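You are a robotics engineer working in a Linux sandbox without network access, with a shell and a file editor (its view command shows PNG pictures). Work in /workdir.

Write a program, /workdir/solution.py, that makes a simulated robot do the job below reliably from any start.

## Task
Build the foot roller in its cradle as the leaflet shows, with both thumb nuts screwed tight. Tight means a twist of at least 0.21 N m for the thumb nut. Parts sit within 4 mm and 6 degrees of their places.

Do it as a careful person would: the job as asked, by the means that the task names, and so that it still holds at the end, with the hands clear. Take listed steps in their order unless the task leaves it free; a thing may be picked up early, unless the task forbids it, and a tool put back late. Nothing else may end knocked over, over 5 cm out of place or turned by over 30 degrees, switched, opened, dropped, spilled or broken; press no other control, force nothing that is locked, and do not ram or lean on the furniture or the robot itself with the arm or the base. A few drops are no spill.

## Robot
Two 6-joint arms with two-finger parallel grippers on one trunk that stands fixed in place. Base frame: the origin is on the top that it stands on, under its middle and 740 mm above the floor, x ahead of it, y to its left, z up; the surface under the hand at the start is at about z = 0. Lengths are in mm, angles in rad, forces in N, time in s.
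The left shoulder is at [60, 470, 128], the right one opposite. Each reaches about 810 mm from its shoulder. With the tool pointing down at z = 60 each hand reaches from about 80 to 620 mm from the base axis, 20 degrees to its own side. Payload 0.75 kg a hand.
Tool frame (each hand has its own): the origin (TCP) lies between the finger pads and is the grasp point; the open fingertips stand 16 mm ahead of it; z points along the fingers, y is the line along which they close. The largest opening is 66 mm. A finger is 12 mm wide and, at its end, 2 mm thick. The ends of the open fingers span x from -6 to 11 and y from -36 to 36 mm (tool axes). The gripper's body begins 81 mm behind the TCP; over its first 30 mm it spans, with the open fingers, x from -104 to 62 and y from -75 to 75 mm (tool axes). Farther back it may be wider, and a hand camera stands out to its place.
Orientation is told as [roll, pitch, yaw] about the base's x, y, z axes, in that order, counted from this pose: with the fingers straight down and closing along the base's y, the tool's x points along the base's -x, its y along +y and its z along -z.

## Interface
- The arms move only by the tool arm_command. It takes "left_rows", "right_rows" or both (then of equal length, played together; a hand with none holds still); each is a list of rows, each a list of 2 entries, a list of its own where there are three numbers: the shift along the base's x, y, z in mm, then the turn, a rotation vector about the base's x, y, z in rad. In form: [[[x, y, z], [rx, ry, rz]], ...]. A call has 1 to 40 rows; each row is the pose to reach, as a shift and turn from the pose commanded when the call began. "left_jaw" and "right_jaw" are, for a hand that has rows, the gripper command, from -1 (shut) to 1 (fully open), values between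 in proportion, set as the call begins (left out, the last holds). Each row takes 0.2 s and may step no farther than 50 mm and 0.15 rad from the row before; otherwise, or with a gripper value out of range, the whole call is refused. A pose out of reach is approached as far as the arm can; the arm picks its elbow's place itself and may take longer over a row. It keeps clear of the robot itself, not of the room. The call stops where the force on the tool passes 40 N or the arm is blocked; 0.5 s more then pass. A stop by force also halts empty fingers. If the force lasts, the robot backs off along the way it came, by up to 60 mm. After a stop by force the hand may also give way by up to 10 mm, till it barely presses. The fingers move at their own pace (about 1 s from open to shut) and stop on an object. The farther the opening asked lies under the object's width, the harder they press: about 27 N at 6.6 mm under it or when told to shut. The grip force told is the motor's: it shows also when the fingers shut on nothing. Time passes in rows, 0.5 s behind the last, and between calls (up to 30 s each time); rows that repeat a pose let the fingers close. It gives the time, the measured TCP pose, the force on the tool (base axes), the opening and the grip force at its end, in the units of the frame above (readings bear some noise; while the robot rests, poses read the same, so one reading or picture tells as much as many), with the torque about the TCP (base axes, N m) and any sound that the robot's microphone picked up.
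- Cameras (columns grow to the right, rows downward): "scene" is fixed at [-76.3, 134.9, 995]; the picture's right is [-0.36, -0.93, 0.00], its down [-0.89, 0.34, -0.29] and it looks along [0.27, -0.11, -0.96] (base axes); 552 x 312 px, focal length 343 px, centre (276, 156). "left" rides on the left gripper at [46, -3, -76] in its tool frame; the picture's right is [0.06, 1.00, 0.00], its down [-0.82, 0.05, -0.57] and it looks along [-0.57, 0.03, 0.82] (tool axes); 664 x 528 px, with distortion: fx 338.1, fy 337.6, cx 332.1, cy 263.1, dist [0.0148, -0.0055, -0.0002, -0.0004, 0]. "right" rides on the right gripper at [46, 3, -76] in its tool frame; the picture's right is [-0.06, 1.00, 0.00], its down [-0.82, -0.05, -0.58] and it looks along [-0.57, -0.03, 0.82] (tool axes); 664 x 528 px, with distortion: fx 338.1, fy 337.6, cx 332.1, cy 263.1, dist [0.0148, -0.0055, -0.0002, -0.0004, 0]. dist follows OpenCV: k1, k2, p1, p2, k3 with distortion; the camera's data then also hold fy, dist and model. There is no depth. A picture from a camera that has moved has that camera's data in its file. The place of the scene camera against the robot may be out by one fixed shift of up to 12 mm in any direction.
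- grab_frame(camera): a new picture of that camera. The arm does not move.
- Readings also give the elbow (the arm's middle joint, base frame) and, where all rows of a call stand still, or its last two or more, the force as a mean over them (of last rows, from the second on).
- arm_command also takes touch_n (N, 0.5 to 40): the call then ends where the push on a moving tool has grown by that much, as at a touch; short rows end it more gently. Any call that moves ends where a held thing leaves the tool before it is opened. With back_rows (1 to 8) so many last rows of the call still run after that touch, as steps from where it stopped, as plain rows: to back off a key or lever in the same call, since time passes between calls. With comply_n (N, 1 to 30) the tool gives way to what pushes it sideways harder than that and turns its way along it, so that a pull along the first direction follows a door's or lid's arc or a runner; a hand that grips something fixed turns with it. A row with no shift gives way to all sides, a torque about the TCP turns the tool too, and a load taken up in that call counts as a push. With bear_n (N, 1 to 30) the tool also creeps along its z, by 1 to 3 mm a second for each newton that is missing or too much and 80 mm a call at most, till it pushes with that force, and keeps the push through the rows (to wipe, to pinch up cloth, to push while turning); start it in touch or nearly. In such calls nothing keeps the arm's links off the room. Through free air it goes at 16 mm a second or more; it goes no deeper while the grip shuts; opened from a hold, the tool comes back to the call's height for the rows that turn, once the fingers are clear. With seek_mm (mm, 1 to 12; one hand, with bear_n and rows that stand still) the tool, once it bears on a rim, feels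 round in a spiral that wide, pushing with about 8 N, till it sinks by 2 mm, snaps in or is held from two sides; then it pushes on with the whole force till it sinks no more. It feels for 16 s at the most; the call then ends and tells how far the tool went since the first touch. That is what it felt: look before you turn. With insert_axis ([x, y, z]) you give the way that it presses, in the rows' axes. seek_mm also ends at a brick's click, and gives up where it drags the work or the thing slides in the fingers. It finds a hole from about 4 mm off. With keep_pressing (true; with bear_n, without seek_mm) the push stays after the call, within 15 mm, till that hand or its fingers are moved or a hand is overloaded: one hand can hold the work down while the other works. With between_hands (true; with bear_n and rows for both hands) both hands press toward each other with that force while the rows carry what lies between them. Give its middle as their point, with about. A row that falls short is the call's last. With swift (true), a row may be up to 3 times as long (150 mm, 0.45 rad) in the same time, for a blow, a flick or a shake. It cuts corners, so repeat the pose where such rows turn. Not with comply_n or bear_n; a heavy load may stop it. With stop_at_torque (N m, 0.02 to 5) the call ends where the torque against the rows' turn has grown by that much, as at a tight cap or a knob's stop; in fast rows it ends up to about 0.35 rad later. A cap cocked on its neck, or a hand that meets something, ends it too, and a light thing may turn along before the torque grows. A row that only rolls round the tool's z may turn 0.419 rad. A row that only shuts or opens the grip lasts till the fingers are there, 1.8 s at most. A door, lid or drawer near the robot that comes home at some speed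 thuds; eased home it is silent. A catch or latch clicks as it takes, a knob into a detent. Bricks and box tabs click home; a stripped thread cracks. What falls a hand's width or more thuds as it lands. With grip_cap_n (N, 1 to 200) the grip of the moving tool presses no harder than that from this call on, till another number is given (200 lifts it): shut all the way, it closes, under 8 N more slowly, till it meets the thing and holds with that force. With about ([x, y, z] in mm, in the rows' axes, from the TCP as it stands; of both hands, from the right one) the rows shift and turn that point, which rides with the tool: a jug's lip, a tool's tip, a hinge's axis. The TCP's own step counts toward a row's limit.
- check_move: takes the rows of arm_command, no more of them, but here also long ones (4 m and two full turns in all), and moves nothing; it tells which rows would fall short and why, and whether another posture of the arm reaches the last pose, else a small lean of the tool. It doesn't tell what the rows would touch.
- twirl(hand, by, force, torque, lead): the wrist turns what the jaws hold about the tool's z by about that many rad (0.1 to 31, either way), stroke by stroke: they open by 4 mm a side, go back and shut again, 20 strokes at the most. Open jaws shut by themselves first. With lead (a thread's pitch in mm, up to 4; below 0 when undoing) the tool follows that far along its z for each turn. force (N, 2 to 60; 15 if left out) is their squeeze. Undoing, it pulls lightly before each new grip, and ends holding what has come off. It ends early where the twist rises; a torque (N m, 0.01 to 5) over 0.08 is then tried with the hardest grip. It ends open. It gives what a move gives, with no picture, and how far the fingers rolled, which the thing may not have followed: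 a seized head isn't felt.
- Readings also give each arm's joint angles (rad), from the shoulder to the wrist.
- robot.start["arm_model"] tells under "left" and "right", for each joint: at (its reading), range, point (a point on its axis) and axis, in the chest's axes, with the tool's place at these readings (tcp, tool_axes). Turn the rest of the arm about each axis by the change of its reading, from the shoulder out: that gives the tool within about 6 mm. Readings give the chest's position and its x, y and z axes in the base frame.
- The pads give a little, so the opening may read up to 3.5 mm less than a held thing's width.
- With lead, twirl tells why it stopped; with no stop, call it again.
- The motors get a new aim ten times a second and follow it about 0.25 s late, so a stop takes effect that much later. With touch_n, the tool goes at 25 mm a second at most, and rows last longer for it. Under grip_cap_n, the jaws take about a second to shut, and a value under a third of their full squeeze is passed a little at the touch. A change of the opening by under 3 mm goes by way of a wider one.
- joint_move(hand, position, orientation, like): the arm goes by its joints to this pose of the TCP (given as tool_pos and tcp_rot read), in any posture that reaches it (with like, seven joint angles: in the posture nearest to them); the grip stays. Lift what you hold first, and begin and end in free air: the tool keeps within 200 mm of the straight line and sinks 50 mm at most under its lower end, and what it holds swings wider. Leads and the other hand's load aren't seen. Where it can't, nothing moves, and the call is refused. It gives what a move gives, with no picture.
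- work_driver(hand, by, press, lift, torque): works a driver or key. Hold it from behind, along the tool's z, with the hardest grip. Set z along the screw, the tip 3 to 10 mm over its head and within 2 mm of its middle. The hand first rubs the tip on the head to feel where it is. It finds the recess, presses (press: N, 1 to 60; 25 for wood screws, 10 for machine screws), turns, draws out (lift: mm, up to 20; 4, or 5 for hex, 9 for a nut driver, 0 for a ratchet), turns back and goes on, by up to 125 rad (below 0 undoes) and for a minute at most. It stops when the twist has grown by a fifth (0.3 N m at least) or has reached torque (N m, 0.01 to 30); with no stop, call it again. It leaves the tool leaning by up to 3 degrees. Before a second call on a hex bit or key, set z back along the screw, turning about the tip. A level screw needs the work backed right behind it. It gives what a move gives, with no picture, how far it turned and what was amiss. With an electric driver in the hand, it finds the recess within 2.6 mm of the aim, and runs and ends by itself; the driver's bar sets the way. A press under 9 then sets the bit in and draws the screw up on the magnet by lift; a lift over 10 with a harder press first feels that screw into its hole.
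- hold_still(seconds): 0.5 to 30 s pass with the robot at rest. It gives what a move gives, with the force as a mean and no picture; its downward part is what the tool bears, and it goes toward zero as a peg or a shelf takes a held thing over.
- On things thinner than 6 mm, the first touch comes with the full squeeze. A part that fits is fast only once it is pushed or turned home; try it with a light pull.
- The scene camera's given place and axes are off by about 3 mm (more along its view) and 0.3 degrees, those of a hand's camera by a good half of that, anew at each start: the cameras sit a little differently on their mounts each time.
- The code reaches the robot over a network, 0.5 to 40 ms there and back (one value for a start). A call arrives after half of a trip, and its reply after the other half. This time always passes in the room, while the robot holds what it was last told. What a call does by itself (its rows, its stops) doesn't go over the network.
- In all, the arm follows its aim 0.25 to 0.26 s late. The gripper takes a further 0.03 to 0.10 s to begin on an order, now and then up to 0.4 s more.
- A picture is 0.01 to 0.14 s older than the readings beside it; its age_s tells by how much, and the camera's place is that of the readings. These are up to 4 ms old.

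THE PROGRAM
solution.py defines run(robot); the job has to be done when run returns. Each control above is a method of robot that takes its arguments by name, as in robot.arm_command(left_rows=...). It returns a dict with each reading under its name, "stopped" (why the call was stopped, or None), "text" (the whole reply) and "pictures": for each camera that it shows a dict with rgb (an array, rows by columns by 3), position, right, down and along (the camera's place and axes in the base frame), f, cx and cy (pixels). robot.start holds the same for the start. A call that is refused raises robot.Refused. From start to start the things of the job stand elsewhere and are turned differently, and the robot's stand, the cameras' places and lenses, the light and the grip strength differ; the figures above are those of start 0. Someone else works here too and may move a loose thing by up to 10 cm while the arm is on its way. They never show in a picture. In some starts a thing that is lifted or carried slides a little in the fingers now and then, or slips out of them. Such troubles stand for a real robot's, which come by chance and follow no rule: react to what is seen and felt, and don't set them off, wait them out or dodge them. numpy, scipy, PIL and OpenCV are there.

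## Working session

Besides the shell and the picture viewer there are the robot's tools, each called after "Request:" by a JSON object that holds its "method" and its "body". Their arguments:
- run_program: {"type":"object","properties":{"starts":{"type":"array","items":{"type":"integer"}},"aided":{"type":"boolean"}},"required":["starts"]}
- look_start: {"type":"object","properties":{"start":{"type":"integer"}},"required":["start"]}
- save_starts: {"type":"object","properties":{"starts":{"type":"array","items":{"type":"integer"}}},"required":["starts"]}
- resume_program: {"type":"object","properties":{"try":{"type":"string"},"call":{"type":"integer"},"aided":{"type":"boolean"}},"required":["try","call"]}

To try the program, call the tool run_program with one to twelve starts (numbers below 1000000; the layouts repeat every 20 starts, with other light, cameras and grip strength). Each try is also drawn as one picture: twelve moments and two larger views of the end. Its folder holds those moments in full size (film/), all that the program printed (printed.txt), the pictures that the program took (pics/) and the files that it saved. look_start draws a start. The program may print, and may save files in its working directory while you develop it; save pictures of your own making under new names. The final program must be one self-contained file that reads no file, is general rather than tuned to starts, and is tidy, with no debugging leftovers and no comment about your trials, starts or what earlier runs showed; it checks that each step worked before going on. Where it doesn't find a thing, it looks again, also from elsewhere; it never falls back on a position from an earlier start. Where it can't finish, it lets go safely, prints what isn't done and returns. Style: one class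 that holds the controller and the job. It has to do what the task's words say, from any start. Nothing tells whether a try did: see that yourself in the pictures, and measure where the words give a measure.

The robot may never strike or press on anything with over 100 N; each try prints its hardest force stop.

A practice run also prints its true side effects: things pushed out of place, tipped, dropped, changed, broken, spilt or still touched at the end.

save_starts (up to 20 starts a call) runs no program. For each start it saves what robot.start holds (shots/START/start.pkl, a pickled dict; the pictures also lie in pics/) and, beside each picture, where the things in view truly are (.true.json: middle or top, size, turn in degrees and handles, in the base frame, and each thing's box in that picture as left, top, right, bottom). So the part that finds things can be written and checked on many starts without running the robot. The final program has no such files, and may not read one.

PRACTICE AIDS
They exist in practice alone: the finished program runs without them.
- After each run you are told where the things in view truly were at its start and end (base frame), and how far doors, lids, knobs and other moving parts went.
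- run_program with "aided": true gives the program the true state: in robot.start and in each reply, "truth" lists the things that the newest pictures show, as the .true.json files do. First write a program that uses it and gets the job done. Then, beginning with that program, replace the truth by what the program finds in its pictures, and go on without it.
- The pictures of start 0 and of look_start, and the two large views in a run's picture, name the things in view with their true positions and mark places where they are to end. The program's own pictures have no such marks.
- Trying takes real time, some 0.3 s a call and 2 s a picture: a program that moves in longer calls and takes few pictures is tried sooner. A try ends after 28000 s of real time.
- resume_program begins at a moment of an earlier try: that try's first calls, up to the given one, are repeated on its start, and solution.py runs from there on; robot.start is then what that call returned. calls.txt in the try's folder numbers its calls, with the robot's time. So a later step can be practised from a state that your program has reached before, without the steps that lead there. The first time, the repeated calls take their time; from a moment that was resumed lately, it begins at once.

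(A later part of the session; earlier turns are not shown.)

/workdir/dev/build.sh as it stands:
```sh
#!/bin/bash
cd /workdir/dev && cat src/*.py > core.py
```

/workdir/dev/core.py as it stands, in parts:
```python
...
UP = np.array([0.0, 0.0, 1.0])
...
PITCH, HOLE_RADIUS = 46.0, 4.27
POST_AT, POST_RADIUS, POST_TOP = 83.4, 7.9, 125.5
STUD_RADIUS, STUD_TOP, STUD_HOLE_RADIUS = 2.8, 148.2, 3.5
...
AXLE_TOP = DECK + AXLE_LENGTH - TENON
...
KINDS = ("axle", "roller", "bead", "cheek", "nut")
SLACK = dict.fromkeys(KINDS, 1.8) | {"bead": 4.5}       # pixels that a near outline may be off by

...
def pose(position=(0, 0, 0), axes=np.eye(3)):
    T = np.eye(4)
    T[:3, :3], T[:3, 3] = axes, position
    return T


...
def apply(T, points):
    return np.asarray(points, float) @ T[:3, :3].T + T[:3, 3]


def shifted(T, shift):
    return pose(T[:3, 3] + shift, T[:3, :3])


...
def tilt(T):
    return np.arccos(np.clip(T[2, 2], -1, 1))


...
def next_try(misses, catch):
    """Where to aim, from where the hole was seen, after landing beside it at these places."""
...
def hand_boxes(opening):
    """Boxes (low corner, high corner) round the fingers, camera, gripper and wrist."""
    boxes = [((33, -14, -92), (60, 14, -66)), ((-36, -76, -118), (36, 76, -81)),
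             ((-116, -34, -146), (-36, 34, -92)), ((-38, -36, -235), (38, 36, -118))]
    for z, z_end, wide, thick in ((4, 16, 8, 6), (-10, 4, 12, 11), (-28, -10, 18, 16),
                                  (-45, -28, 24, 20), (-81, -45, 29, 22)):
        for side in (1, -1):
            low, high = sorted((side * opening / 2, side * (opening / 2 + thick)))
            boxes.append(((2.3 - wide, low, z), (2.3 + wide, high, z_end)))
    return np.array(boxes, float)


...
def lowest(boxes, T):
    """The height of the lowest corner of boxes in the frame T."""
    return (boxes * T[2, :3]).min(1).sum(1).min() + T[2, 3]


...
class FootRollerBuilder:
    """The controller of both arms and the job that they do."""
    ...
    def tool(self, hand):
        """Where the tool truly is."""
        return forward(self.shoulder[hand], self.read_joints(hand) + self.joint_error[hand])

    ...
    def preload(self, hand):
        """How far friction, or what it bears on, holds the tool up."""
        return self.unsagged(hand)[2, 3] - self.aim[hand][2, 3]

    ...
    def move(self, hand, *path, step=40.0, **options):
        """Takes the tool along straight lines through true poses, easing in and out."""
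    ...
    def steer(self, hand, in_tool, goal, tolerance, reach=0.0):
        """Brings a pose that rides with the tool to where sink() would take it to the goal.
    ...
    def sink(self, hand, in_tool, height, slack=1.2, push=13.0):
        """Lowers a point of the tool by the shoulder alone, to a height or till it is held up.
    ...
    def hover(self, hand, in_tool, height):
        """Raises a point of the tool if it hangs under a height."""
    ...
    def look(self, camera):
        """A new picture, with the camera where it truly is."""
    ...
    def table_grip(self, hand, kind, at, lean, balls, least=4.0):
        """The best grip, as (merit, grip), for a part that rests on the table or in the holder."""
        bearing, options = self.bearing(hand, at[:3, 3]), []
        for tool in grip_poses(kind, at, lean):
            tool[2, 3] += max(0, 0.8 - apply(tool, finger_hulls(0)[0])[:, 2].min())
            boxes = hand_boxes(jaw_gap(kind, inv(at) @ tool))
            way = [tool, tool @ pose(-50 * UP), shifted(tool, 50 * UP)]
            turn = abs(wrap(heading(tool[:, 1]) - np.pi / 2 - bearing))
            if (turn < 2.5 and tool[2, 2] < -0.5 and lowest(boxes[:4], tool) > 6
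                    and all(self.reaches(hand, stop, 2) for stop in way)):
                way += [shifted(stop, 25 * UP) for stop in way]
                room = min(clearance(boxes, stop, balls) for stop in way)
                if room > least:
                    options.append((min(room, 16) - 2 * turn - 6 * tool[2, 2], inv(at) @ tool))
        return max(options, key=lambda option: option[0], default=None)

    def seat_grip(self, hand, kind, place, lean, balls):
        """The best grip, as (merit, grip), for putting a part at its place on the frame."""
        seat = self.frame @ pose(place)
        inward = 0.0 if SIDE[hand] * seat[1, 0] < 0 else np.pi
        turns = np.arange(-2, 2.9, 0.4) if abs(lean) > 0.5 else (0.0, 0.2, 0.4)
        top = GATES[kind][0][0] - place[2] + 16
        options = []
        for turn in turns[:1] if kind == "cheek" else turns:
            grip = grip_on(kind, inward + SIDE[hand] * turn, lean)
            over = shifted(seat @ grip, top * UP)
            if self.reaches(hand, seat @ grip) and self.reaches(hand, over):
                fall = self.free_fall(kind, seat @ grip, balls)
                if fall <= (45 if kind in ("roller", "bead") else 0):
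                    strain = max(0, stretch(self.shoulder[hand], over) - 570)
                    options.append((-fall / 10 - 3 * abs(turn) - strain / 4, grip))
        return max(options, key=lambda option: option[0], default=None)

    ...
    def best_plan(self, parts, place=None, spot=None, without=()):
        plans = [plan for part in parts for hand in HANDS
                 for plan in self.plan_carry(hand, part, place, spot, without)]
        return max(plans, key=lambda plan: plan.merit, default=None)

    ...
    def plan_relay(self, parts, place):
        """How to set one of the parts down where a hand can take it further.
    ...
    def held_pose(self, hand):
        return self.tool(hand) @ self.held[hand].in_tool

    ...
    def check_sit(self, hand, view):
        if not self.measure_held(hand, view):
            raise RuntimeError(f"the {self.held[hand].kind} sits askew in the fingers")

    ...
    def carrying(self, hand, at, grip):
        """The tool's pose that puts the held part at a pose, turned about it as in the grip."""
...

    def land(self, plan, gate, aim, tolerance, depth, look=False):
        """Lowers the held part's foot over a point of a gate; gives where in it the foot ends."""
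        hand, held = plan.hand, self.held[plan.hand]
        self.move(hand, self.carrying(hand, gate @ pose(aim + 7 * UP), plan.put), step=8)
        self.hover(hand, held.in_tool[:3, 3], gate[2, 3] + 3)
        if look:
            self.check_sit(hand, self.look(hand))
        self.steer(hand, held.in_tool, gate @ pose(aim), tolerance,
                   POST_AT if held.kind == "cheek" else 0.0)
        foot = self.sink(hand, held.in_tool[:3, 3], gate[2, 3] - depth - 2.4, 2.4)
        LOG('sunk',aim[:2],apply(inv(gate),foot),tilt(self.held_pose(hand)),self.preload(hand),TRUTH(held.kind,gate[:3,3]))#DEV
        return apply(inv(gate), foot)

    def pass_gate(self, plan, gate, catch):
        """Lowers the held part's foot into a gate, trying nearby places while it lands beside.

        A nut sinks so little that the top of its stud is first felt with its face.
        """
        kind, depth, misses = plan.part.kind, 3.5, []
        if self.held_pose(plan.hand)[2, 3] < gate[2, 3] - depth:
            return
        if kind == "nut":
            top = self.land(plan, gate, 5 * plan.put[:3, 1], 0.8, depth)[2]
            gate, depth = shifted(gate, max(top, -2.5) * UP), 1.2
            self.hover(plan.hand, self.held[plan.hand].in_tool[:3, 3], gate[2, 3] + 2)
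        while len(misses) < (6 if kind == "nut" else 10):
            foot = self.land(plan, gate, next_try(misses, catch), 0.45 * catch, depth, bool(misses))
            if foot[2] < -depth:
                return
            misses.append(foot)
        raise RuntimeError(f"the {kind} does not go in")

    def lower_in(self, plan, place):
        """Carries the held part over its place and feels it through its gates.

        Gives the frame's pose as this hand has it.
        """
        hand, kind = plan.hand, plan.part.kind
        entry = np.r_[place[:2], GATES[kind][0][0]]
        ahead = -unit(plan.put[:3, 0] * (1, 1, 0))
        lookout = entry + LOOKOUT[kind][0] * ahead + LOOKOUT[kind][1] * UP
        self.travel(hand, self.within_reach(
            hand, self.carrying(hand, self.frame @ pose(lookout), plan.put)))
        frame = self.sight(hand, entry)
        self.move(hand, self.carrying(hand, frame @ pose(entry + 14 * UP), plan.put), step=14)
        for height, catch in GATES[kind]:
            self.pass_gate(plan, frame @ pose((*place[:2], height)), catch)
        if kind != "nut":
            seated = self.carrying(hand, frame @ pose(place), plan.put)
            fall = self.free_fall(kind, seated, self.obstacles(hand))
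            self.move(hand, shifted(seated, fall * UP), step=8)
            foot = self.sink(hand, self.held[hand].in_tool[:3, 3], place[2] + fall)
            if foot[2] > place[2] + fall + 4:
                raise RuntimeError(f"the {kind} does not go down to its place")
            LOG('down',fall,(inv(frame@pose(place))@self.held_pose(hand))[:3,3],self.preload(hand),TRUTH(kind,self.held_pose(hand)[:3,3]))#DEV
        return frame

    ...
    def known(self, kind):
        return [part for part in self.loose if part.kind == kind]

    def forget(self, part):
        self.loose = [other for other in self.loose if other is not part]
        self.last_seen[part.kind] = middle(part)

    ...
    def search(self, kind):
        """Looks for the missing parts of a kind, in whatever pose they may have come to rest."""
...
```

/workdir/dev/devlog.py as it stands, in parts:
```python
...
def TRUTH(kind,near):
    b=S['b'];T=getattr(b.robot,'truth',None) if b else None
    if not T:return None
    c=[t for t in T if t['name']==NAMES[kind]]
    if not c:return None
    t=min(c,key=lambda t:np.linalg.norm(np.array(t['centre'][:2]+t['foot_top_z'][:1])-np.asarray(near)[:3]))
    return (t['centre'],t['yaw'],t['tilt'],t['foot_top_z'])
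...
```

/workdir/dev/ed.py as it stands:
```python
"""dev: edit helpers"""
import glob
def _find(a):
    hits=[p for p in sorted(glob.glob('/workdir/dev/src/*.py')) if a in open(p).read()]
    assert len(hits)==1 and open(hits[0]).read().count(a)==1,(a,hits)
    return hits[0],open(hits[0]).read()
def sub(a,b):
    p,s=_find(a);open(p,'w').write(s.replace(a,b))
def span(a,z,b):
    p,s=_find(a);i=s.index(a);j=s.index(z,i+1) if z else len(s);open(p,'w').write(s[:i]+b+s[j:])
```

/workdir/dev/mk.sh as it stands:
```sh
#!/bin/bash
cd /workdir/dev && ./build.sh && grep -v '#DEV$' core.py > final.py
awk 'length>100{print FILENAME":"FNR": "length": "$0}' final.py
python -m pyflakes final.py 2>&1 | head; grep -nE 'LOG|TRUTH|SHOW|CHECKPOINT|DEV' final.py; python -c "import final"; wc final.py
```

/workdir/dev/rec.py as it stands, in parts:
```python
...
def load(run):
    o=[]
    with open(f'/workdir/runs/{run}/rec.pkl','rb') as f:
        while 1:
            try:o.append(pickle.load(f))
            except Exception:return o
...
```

```bash
cd /workdir/runs; python - <<'E'
import glob,re
for f in sorted(glob.glob('020_*/log.txt')):
    buf=[]
    for l in open(f):
        if ' sunk ' in l or ' sight ' in l or ' held ' in l:buf.append(l.rstrip()[:210])
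        m=re.search(r'CHECKPOINT (\w+)',l)
        if m:
            if m[1] in('bead','cheek') and sum(' sunk ' in b for b in buf)>=6:print(f,m[1]);print('\n'.join(buf))
            buf=[]
E
grep -B8 -A25 'not in the fingers' 020_start76/log.txt | cut -c1-200
```

```text
020_start64/log.txt bead
[238 357] held [92, 90, 92, 74, 67, 65, 63, 78, 90, 83, 76] 0.91 [ -2.1   -0.76   1.8   10.62 -27.37  -1.25] [279.7   57.45 156.99] ([281.0, 53.0, 175.0], -74.0, 3, [157.0, 192.0])
[238 357] sight 113 0.56 [-0.69 -0.28 -0.01] [-0.49 -0.81 -1.23]
[242 362] sunk [0. 0.] [-0.23  0.85 -4.51] 0.02 7.34 ([279.0, 28.0, 151.0], -74.0, 3, [133.0, 169.0])
[247 366] sunk [0. 0.] [ 0.82 -0.51 -0.88] 0.01 16.19 ([281.0, 29.0, 142.0], -74.0, 3, [124.0, 159.0])
[250 368] held [91, 92, 92, 74, 75, 72, 82, 78, 92, 89, 88] 0.92 [ 0.5  -0.13 -0.5   6.11  5.69 -0.76] [276.35  27.73 131.34] ([278.0, 25.0, 149.0], -74.0, 3, [131.0, 167.0])
[260 375] sunk [-0.25  0.25] [ 0.46  0.07 -0.46] 0.02 17.37 ([280.0, 29.0, 142.0], -74.0, 3, [124.0, 159.0])
[262 377] held [90, 90, 90, 66, 68, 70, 75, 84, 88, 90, 88] 0.91 [-0.15 -0.2   0.27  5.81  0.16 -0.73] [276.05  29.73 129.83] ([278.0, 27.0, 147.0], -74.0, 2, [130.0, 164.0])
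[274 386] sunk [-0.75  0.  ] [ 1.15 -1.49 -0.99] 0.01 16.17 ([281.0, 29.0, 142.0], -74.0, 2, [124.0, 159.0])
[276 388] held [85, 88, 86, 72, 70, 77, 75, 77, 84, 86, 87] 0.88 [-0.17 -0.18  0.1   5.62 -4.06 -0.68] [277.72  30.45 129.87] ([279.0, 27.0, 148.0], -74.0, 2, [130.0, 165.0])
[280 391] sunk [-0.75  0.  ] [-0.63 -0.27 -0.89] 0.01 16.03 ([280.0, 27.0, 142.0], -74.0, 3, [124.0, 159.0])
[283 393] held [88, 88, 89, 68, 68, 69, 75, 81, 84, 87, 85] 0.88 [ 0.53 -0.03 -0.45  2.22  8.36 -0.28] [276.72  29.91 132.12] ([278.0, 27.0, 149.0], -74.0, 3, [132.0, 167.0])
[285 395] sunk [-0.25  1.  ] [ 0.75  0.76 -4.35] 0.03 7.71 ([279.0, 29.0, 138.0], -74.0, 3, [121.0, 156.0])
020_start75/log.txt cheek
[341 490] held [98, 98, 98, 98, 94, 17, 12, 51, 98, 98, 20] 0.99 [ -0.49   0.73   0.    -1.14 -14.17   4.21] [325.13 -17.76 161.57] ([329.0, -18.0, 168.0], -90.0, 1, [160.0, 176.0])
[341 490] sight 0 0.00 [0. 0. 0.] [0. 0. 0.]
[344 492] sunk [0. 0.] [-1.04  0.6  -5.74] 0.03 6.04 ([330.0, -19.0, 149.0], -90.0, 1, [141.0, 157.0])
[350 497] sunk [0. 0.] [-0.05 -0.01  2.49] 0.01 14.40 ([330.0, -19.0, 145.0], -90.0, 1, [138.0, 153.0])
[352 498] held [98, 98, 98, 98, 51, 18, 9, 42, 98, 98, 19] 0.99 [ 0.02  0.02 -0.08 -1.69 -6.52 -0.81] [327.52 -19.43 139.15] ([331.0, -20.0, 146.0], -90.0, 1, [138.0, 154.0])
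[355 501] sunk [0. 0.] [-0.23 -0.38  2.76] 0.01 14.68 ([331.0, -19.0, 145.0], -90.0, 0, [138.0, 153.0])
[357 502] held [98, 98, 98, 98, 62, 17, 17, 44, 98, 98, 15] 0.99 [-0.02  0.01 -0.03 -1.13 -4.7  -0.04] [326.8  -18.29 139.38] ([330.0, -19.0, 146.0], -90.0, 0, [138.0, 154.0])
[365 508] sunk [0.75 0.75] [0.06 0.82 2.35] 0.02 14.32 ([330.0, -18.0, 145.0], -90.0, 1, [137.0, 153.0])
[367 510] held [98, 98, 98, 98, 61, 28, 14, 41, 98, 98, 18] 0.99 [ -0.1    0.    -0.03  -0.82 -12.71  -0.74] [327.25 -18.01 140.6 ] ([331.0, -19.0, 147.0], -90.0, 1, [140.0, 155.0])
[372 513] sunk [ 1.5 -0.5] [ 0.11 -0.93  2.  ] 0.02 13.95 ([331.0, -18.0, 145.0], -90.0, 1, [136.0, 153.0])
[374 515] held [97, 97, 97, 97, 28, 29, 9, 40, 97, 97, 16] 0.98 [ -0.04   0.    -0.12  -1.01 -17.37  -1.66] [326.92 -18.15 139.28] ([330.0, -19.0, 146.0], -90.0, 1, [138.0, 154.0])
[383 522] sunk [1.75 0.25] [ 2.53 -0.43 -5.41] 0.03 6.70 ([331.0, -16.0, 137.0], -90.0, 2, [129.0, 145.0])
[229 325] check frame 379 0.72
[229 325] seated? roller [-46.    0.   75.2] 86 0.87 [-1.06 -0.02  0.17]
[229 325] CHECKPOINT roller
[229 325] PLAN roller left tilt 0.00 lean 0.08 -0.08 False [461.19 277.75] False
[231 329] close roller 110 1.00 [-0.45 -0.03  0.06] [460.75 277.72   0.13] ([455.0, 282.0, 25.0], -90.0, 0, [0.0, 49.0])
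[233 330] close roller 109 0.99 [-0.08 -0.08  0.37] [460.67 277.63   0.5 ] ([455.0, 282.0, 25.0], -90.0, 0, [0.0, 49.0])
[235 332] steer 2 [0.5  0.33] turn -0.0 z 4.10
[238 335] grip [ 0.05  0.13 -1.38] 34.70 32.50
[239 337] SETBACK RuntimeError('the roller is not in the fingers')
[247 351] stock [('b', 234, -394, 0.9, 0), ('b', 231, -262, 0.9, 0), ('n', 448, -22, 0.6, 0), ('n', 97, -123, 0.0, 0), ('b', 255, -22, 0.3, 0), ('c', 397, -236, 0.2, 0)]
[247 351] strays roller [(0.72, array([529., 331.])), (0.02, array([ 199., -518.])), (0.01, array([ 319., -212.]))]
[253 364] strays roller [(0.69, array([529., 328.])), (0.03, array([ 325., -281.])), (0.02, array([ 373., -164.]))]
[253 364] stray roller 204 0.77 tilt 90 [528.26 328.91  18.58] ([521.0, 335.0, 19.0], -167.0, 90, [-7.0, 44.0])
[253 364] PLAN roller left tilt 1.57 lean 0.79 0.71 False [533.61 304.9 ] (array([140.,   0.]), 0.0)
[255 369] close roller 110 1.00 [0.22 1.79 0.64] [533.83 306.69  19.22] ([521.0, 335.0, 19.0], -167.0, 90, [-7.0, 44.0])
[257 370] close roller 90 0.82 [-0.38  0.51  0.59] [533.45 307.2   19.81] ([521.0, 335.0, 19.0], -167.0, 90, [-7.0, 44.0])
[261 373] steer 4 [-0.63  0.53] turn -0.0 z 4.80
[263 375] grip [-0.35 -0.33 -0.97] 35.90 32.40
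[266 384] held [100, 100, 97, 97, 29, 38, 39, 97, 97, 100, 38] 1.00 [-0.57 -0.62  1.21 -2.51 -9.1  -2.54] [141.04   0.36  42.15] ([138.0, 0.0, 66.0], -76.0, 0, [42.0, 91.0])
[269 387] steer 2 [-0.   0.2] turn -0.0 z 6.50
[272 390] PLAN roller left tilt 0.00 lean 0.08 -0.08 False [140.   0.] False
[274 396] close roller 110 1.00 [-1.44 -0.34  0.35] [138.56  -0.34   0.35] ([136.0, -1.0, 25.0], -76.0, 0, [0.0, 49.0])
[276 398] close roller 110 1.00 [-0.4   0.41 -0.25] [138.16   0.07   0.1 ] ([136.0, -1.0, 25.0], -76.0, 0, [0.0, 49.0])
[277 398] steer 1 [-0.14 -0.92] turn -0.0 z 5.60
[279 400] grip [-0.6   1.22  0.1 ] 35.90 33.00
[282 405] held [98, 98, 98, 50, 33, 37, 38, 44, 98, 97, 51] 0.99 [-0.16 -0.53  0.39 -4.95  6.58  0.41] [327.34  -3.18 163.04] ([325.0, 0.0, 187.0], -84.0, 4, [161.0, 213.0])
[282 405] sight 129 0.71 [-0.57  0.69  0.42] [-0.24 -0.36 -1.01]
[284 408] steer 0 [ 0.68 -0.02] turn -0.0 z 3.90
[285 409] sunk [0. 0.] [ 0.21  0.77 -3.88] 0.02 7.61 ([329.0, 25.0, 159.0], -84.0, 1, [134.0, 183.0])
[288 411] steer 2 [0.29 0.39] turn -0.0 z 4.40
[289 412] sunk [0. 0.] [ 0.21 -0.12 -5.3 ] 0.02 6.24 ([330.0, 25.0, 144.0], -84.0, 1, [119.0, 169.0])
[290 414] down 0 [ 0.71 -0.98 -0.12] -3.95 ([330.0, 25.0, 100.0], -84.0, 0, [75.0, 124.0])
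[294 420] check frame 373 0.67
[294 420] seated? roller [46.   0.  75.2] 84 0.82 [-0.22 -0.63  0.62]
```

```bash
cd /workdir/dev; cat > t46.py <<'E'
import glob,re,pickle,os
from core import *
from rec import load
np.set_printoptions(suppress=True,precision=1,linewidth=220,legacy='1.25')
rows=[]
for f in sorted(glob.glob('/workdir/runs/0[12][70]_*/log.txt')):
    if '010_' in f:continue
    d=os.path.dirname(f);log=load(os.path.basename(d))
    st=pickle.load(open(max(glob.glob(d+'/state_*'),key=lambda s:int(s.split('_')[-1][:-4])),'rb'))
    b=FootRollerBuilder.__new__(FootRollerBuilder);b.__dict__.update(st)
    for l in open(f):
        if ' PLAN ' in l:kind,hand=l.split()[3:5]
        m=re.search(r'^\[(\d+) \d+\] down (\d+) \[(.*?)\] (\S+)',l)
        if m and kind in('roller','bead'):
            b.reading=log[int(m[1])][2];T=inv(b.tool(hand))@b.frame
            P=apply(T,[(k*POST_AT,0,STUD_TOP) for k in(-1,1)]+[(k*PITCH,0,AXLE_TOP) for k in (-1,0,1)])
            P=P[(abs(P[:,0])<45)&(abs(P[:,1])<30)];p=P[P[:,2].argmin()]
            rows.append(np.r_[int(d[-2:]),p,int(m[2]),float(m[3].split()[2])-int(m[2]),float(m[4])])
rows=np.array(rows);rows=rows[np.argsort(rows[:,3])];print(rows[:45]);print(rows[45:][rows[45:,-1]>11])
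E
python t46.py
```

```text
[[ 66.   23.1  -2.1 -74.    9.   -0.6   6.5]
 [ 70.   16.8  -0.1 -72.3  12.    2.5  15. ]
 [ 50.   15.7   0.7 -71.7  12.    1.6  13.9]
 [ 44.  -37.6  -1.5 -66.9  21.    0.6   7.8]
 [ 64.  -37.2  -0.4 -66.2  18.    0.2   7.1]
 [ 67.   36.6  -0.8 -64.4  27.   -4.1  -6.8]
 [ 63.  -43.2   0.1 -63.2  12.   -0.9   6. ]
 [ 42.   34.9   1.2 -62.9  18.   -3.6  -5.2]
 [ 49.   36.8  -0.4 -62.6  12.   -2.1   5.6]
 [ 72.  -44.7   0.9 -62.   21.   -0.6   6.4]
 [ 71.  -43.9  -1.3 -62.   27.   -1.2   6. ]
 [ 70.   43.   -0.1 -61.9  27.   -2.   -5.9]
 [ 71.   38.5   0.5 -61.9  12.   -3.3   2.6]
 [ 46.   27.   -1.4 -61.8  21.   -0.2   6.9]
 [ 69.  -43.9   1.4 -61.6  24.   -0.9   7.5]
 [ 43.  -42.5   1.8 -61.5   9.    0.5   7.4]
 [ 49.  -42.6  -0.1 -61.4  24.   -0.2   8.5]
 [ 47.   35.4  -0.3 -61.2   9.   -0.3   9.2]
 [ 69.   37.7   0.6 -61.2  12.   -1.1   6.6]
 [ 63.   44.3  -0.  -60.8  24.   -1.5   4.9]
 [ 44.   36.6   0.6 -60.5  12.    0.1   7.9]
 [ 46.   31.6   0.3 -60.5  21.   -2.3  -6.1]
 [ 76.   43.1  -0.3 -60.5  24.    0.4   6.4]
 [ 48.   37.7   0.3 -60.3  15.   -0.1   6.6]
 [ 45.   36.6  -1.5 -60.1  15.   -1.9   6.4]
 [ 56.   28.8   0.  -60.1  24.   -0.1   7.9]
 [ 47.   37.2  -1.4 -60.1  27.    0.6   2.6]
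 [ 68.   38.7   1.5 -60.   27.    0.5   7.8]
 [ 48.   36.8  -0.1 -59.9  12.    0.5   7.7]
 [ 70.   34.9  -0.  -59.7  21.   -2.4  -5.3]
 [ 72.   38.7   0.6 -59.6  15.    0.6   7.2]
 [ 46.   39.9  -0.6 -59.6  27.   -0.4   8. ]
 [ 63.   36.1  -0.4 -59.5  21.   -1.    4.8]
 [ 68.   38.1  -0.7 -59.5  18.   -0.5   6.2]
 [ 51.   38.4  -1.1 -59.4  12.    0.6   7.6]
 [ 64.   35.5  -0.9 -59.4  15.   -0.3   7.5]
 [ 66.   43.7  -0.5 -59.4  27.   -0.4   5.6]
 [ 64.   40.5  -0.4 -59.4  18.   -1.1   7.1]
 [ 48.   41.7   0.4 -59.4  27.    0.2   7.4]
 [ 40.   38.4   0.8 -59.4  15.    0.8   7.5]
 [ 75.   35.   -0.  -59.3  21.   -1.    7.6]
 [ 45.    2.7  -0.4 -59.2  24.   -0.7   6.6]
 [ 43.   38.2   1.  -59.1  18.   -1.6   4.2]
 [ 68.   40.6   0.7 -59.    0.    0.2  -3.8]
 [ 51.   40.9   0.2 -59.   18.   -0.6   6.1]]
[[ 45.   38.4   1.  -56.6  30.    3.4  13.3]
 [ 67.   38.6   0.7 -56.3   0.    1.2  12.4]
 [ 41.   41.1  -0.6 -26.4   0.    1.3  12. ]
 [ 41.  -29.7  -1.1 -12.6   0.    3.   15.8]]
```

```bash
cd /workdir/dev; cp -r src src_020; python - <<'E'
from ed import *
span('''    def land(self''','''    def lower_in(self''','''    def pass_gate(self, plan, gate, catch):
        """Lowers the held part's foot into a gate, trying nearby places while it lands beside.

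        A nut sinks hardly more than its height may be out by, so each try asks less depth of it.
        """
        hand, held, height = plan.hand, self.held[plan.hand], gate[2, 3]
        depths, misses = np.arange(2, -1, -0.5) if held.kind == "nut" else [3.5] * 10, []
        if self.held_pose(hand)[2, 3] < height - depths[0]:
            return
        for depth in depths:
            self.move(hand, self.carrying(hand, shifted(gate, 7 * UP), plan.put), step=8)
            self.hover(hand, held.in_tool[:3, 3], height + 3)
            if misses:
                self.check_sit(hand, self.look(hand))
            self.steer(hand, held.in_tool, gate @ pose(next_try(misses, catch)), 0.45 * catch,
                       POST_AT if held.kind == "cheek" else 0.0)
            foot = self.sink(hand, held.in_tool[:3, 3], height - depths[0] - 2.4, 2.4)
            LOG('sunk',next_try(misses,catch)[:2],apply(inv(gate),foot),tilt(self.held_pose(hand)),self.preload(hand),TRUTH(held.kind,gate[:3,3]))#DEV
            if foot[2] < height - depth:
                return
            misses.append(apply(inv(gate), foot))
        raise RuntimeError(f"the {held.kind} does not go in")

''')
sub('''             ((-116, -34, -146), (-36, 34, -92)), ((-38, -36, -235), (38, 36, -118))]''','''             ((-116, -34, -146), (-36, 34, -92)), ((-38, -36, -235), (38, 36, -118)),
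             ((-20, -36, -81), (20, 36, -70))]''')
sub("lowest(boxes[:4], tool)","lowest(boxes[:5], tool)")
sub('''            if foot[2] > place[2] + fall + 4:''','''            if foot[2] > place[2] + fall + (10 if kind in SLIDERS else 4):''')
sub('''(45 if kind in ("roller", "bead") else 0)''','''(45 if kind in SLIDERS else 0)''')
sub('''SLACK = dict''','''SLIDERS = ("roller", "bead")                            # they slide down their axles once let go
SLACK = dict''')
E
./mk.sh; cat t33.py; grep -h stroke ../runs/020_start7[12]/log.txt | cut -c1-150 | head -32
```

```text
python3.13: No module named pyflakes
 1930 11300 92043 final.py
from t30lib import *
import time,sys
np.set_printoptions(suppress=True,precision=2,linewidth=220,legacy='1.25')
b=resume(D,'013_start21',44);devlog.S['b']=None
def show(plan):return plan and (plan.hand,'pick lean %.2f'%(np.pi-tilt(plan.at@plan.pick)),by_ends(plan.pick),'frame' if plan.spot is None else (plan.spot[:2,3].round(),round(tilt(plan.spot),1),'put lean %.2f'%(np.pi-tilt(plan.spot@plan.put))))
def chain(part):
    place=np.array([p for k,p in STEPS if k==part.kind][1],float);o=[]
    for i in range(4):
        t=time.time();plan=b.best_plan([part],place) or b.plan_relay([part],place)
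        o.append((show(plan),'%.0fs'%(time.time()-t)))
        if not plan or plan.spot is None:break
        part.pose=plan.spot
    return o
part=[p for p in b.loose if p.kind=='bead' and p.pose[0,3]>500][0]
print(b.boxed_in(part),chain(part))
rng=np.random.default_rng(0)
base=list(b.loose)
for kind,pitch in [('axle',1.5708)]*6+[('roller',1.5708)]*6+[('bead',1.5708)]*3+[('nut',1.5708)]*3+[('nut',np.pi)]*3:
    b.loose=[p for p in base if KINDS.index(p.kind)>=KINDS.index(kind)]
    while 1:
        T=flat_pose(rng.uniform(0,520),rng.uniform(-450,450),rng.uniform(0,6.3))@resting(kind,pitch)
        if clearance(part_boxes(kind),T,b.obstacles('left',other_hand=False))>0:break
    part=SimpleNamespace(kind=kind,pose=T);b.loose.append(part)
    print(kind,middle(part).round(),round(heading(T[:,2]),1),chain(part),flush=True)
[378 521] stroke False 0.07 28.80 [ 0.1  2.1 18.8] 2.9 (-87.0, 0, [146.0, 167.0]) 0
[388 541] stroke False 0.09 28.90 [-1.5  0.4 20.8] 0.6 (-57.0, 0, [145.0, 166.0]) 0
[395 558] stroke False 0.10 28.60 [-2.1  0.8 20.5] 1.5 (-27.0, 0, [144.0, 165.0]) 0
[403 577] stroke False 0.07 28.50 [-1.7  1.6 19.6] 1.6 (4.0, 0, [143.0, 164.0]) 0
[409 593] stroke False 0.07 28.80 [-1.   1.1 18.7] 1.7 (33.0, 0, [142.0, 163.0]) 0
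[414 609] stroke False 0.08 28.40 [-1.4  0.5 18. ] 1.0 (63.0, 0, [141.0, 162.0]) 0
[419 626] stroke False 0.06 28.50 [-1.2  1.2 18. ] 1.0 (94.0, 0, [140.0, 161.0]) 0
[424 636] stroke True -0.17 28.50 [-1.7  1.8 16.9] 0.0 (40.0, 0, [140.0, 161.0]) 0
[496 718] stroke False 0.06 26.40 [-1.  -1.3 11.7] 1.0 (118.0, 6, [145.0, 170.0]) 0
[505 736] stroke False 0.09 28.60 [ 1.9 -0.3 21.1] -2.3 (148.0, 1, [145.0, 167.0]) 1
[511 753] stroke False 0.12 28.70 [ 1.4 -0.2 19.2] -2.2 (178.0, 1, [144.0, 166.0]) 1
[518 770] stroke False 0.11 28.80 [ 1.3 -0.6 17.5] -1.5 (-152.0, 1, [143.0, 165.0]) 1
[523 786] stroke False 0.09 28.60 [ 1.3 -0.1 17.8] -1.2 (-122.0, 1, [143.0, 164.0]) 1
[528 802] stroke False 0.08 28.80 [ 0.9 -0.2 17.8] -1.2 (-92.0, 1, [142.0, 163.0]) 1
[533 818] stroke False 0.10 28.90 [ 1.6 -0.4 17.6] -1.4 (-62.0, 1, [141.0, 162.0]) 1
[538 832] stroke True -0.15 28.50 [-0.4 -1.5 17.8] 0.0 (94.0, 0, [140.0, 161.0]) 0
[502 620] stroke False 0.07 28.30 [ 2.3 -1.4 15.4] 3.1 (6.0, 1, [146.0, 168.0]) 1
[511 638] stroke False 0.09 28.80 [-1.3 -0.3 19.3] -0.8 (35.0, 0, [145.0, 167.0]) 0
[520 657] stroke False 0.03 28.50 [-0.9 -0.6 19.5] -0.7 (65.0, 0, [144.0, 165.0]) 0
[528 675] stroke False 0.06 28.60 [-0.1  1.1 18.4] -0.2 (95.0, 0, [143.0, 164.0]) 0
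[535 693] stroke False 0.11 28.80 [-0.5  0.5 16.9] -0.7 (125.0, 0, [142.0, 163.0]) 0
[540 709] stroke False 0.08 28.70 [-0.7 -0.4 16.6] -0.9 (155.0, 0, [141.0, 162.0]) 0
[545 725] stroke True -0.25 28.50 [-0.9  0.  16.7] 0.0 (-172.0, 0, [140.0, 161.0]) 0
[613 807] stroke False 0.06 28.20 [-0.7 -2.5 16.4] 3.6 (137.0, 0, [146.0, 167.0]) 0
[627 831] stroke False 0.11 28.80 [ 0.3  0.4 22.1] 2.0 (168.0, 1, [145.0, 167.0]) 1
[634 850] stroke False 0.10 28.80 [ 1.1 -0.8 21.9] 2.9 (-162.0, 1, [144.0, 165.0]) 1
[641 868] stroke False 0.10 28.70 [-0.2 -0.1 19.7] 1.7 (-132.0, 1, [143.0, 164.0]) 1
[648 887] stroke False 0.12 28.60 [ 1.3 -0.9 19.3] 2.4 (-102.0, 1, [142.0, 164.0]) 1
[653 904] stroke False 0.08 28.70 [ 1.  -0.7 18.6] 1.7 (-72.0, 1, [141.0, 163.0]) 1
[658 920] stroke False 0.08 28.90 [ 1.7 -0.7 18.5] 1.6 (-42.0, 1, [140.0, 162.0]) 1
[664 930] stroke True -0.18 28.60 [ 0.1  0.2 17.4] 0.0 (-76.0, 0, [140.0, 161.0]) 0
```

```bash
cd /workdir/dev; cat > t47.py <<'E'
import glob,pickle,os,sys,importlib
from rec import load
import numpy as np
for s in (66,70,63,75):
  d='/workdir/runs/020_start%d'%s;log=load(os.path.basename(d))
  for name in ('core020','core'):
    c=importlib.import_module(name)
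    f=min(glob.glob(d+'/state_*'),key=lambda s:int(s.split('_')[-1][:-4]))
    b=c.FootRollerBuilder.__new__(c.FootRollerBuilder);b.__dict__.update(pickle.load(open(f,'rb')));b.reading=log[int(f.split('_')[-1][:-4])][2]
    o=[]
    for kind,place in c.STEPS:
        place=np.array(place,float);p=b.best_plan(b.known(kind),place);tag=''
        if not p and (r:=b.plan_relay(b.known(kind),place)):r.part.pose=r.spot;tag='*';p=b.best_plan(b.known(kind),place)
        o.append(kind[0]+tag+(p.hand[0].upper()+'%.2f'%-p.put[2,0] if p else '-NONE'))
        if p:b.forget(p.part)
        b.built.append(c.SimpleNamespace(kind=kind,place=place,pose=b.frame@c.pose(place)))
    print(s,name,' '.join(o),flush=True)
E
timeout 550 python t47.py; cp core.py core021.py; cp final.py final021.py; cp final.py ../solution.py
```

```text
66 core020 aL0.31 aL0.16 aL-0.00 rR0.16 rL0.08 rL0.39 rL0.08 bR0.08 bR0.08 bR0.24 cR0.08 nR-0.00 nL-0.00
66 core aL0.31 aL0.16 aL-0.00 rR0.16 rL0.08 rL0.39 rL0.08 bR0.08 bR0.08 bR0.24 cR0.08 nR-0.00 nL-0.00
70 core020 aL0.31 aL0.16 aL-0.00 rR0.31 rL0.08 rL0.39 rL-0.00 bR0.08 bR0.08 bR0.31 cR0.08 nR-0.00 n*L-0.00
70 core aL0.31 aL0.16 aL-0.00 rR0.31 rL0.08 rL0.39 rL-0.00 bR0.08 bR0.08 bR0.31 cR0.08 nR-0.00 n*L-0.00
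63 core020 aL0.31 aL0.16 aL-0.00 rR-0.00 rR0.08 rL0.39 rL-0.00 bR-0.00 bR-0.00 bR-0.00 cR-0.00 nR-0.00 nR-0.00
63 core aL0.31 aL0.16 aL-0.00 rR-0.00 rR0.08 rL0.39 rL-0.00 bR-0.00 bR-0.00 bR-0.00 cR-0.00 nR-0.00 nR-0.00
75 core020 aL0.31 aL0.16 aL-0.00 rL0.39 rL0.08 rL0.39 rL0.08 bR0.08 bR0.08 bR0.08 cR0.08 nR-0.00 n-NONE
```

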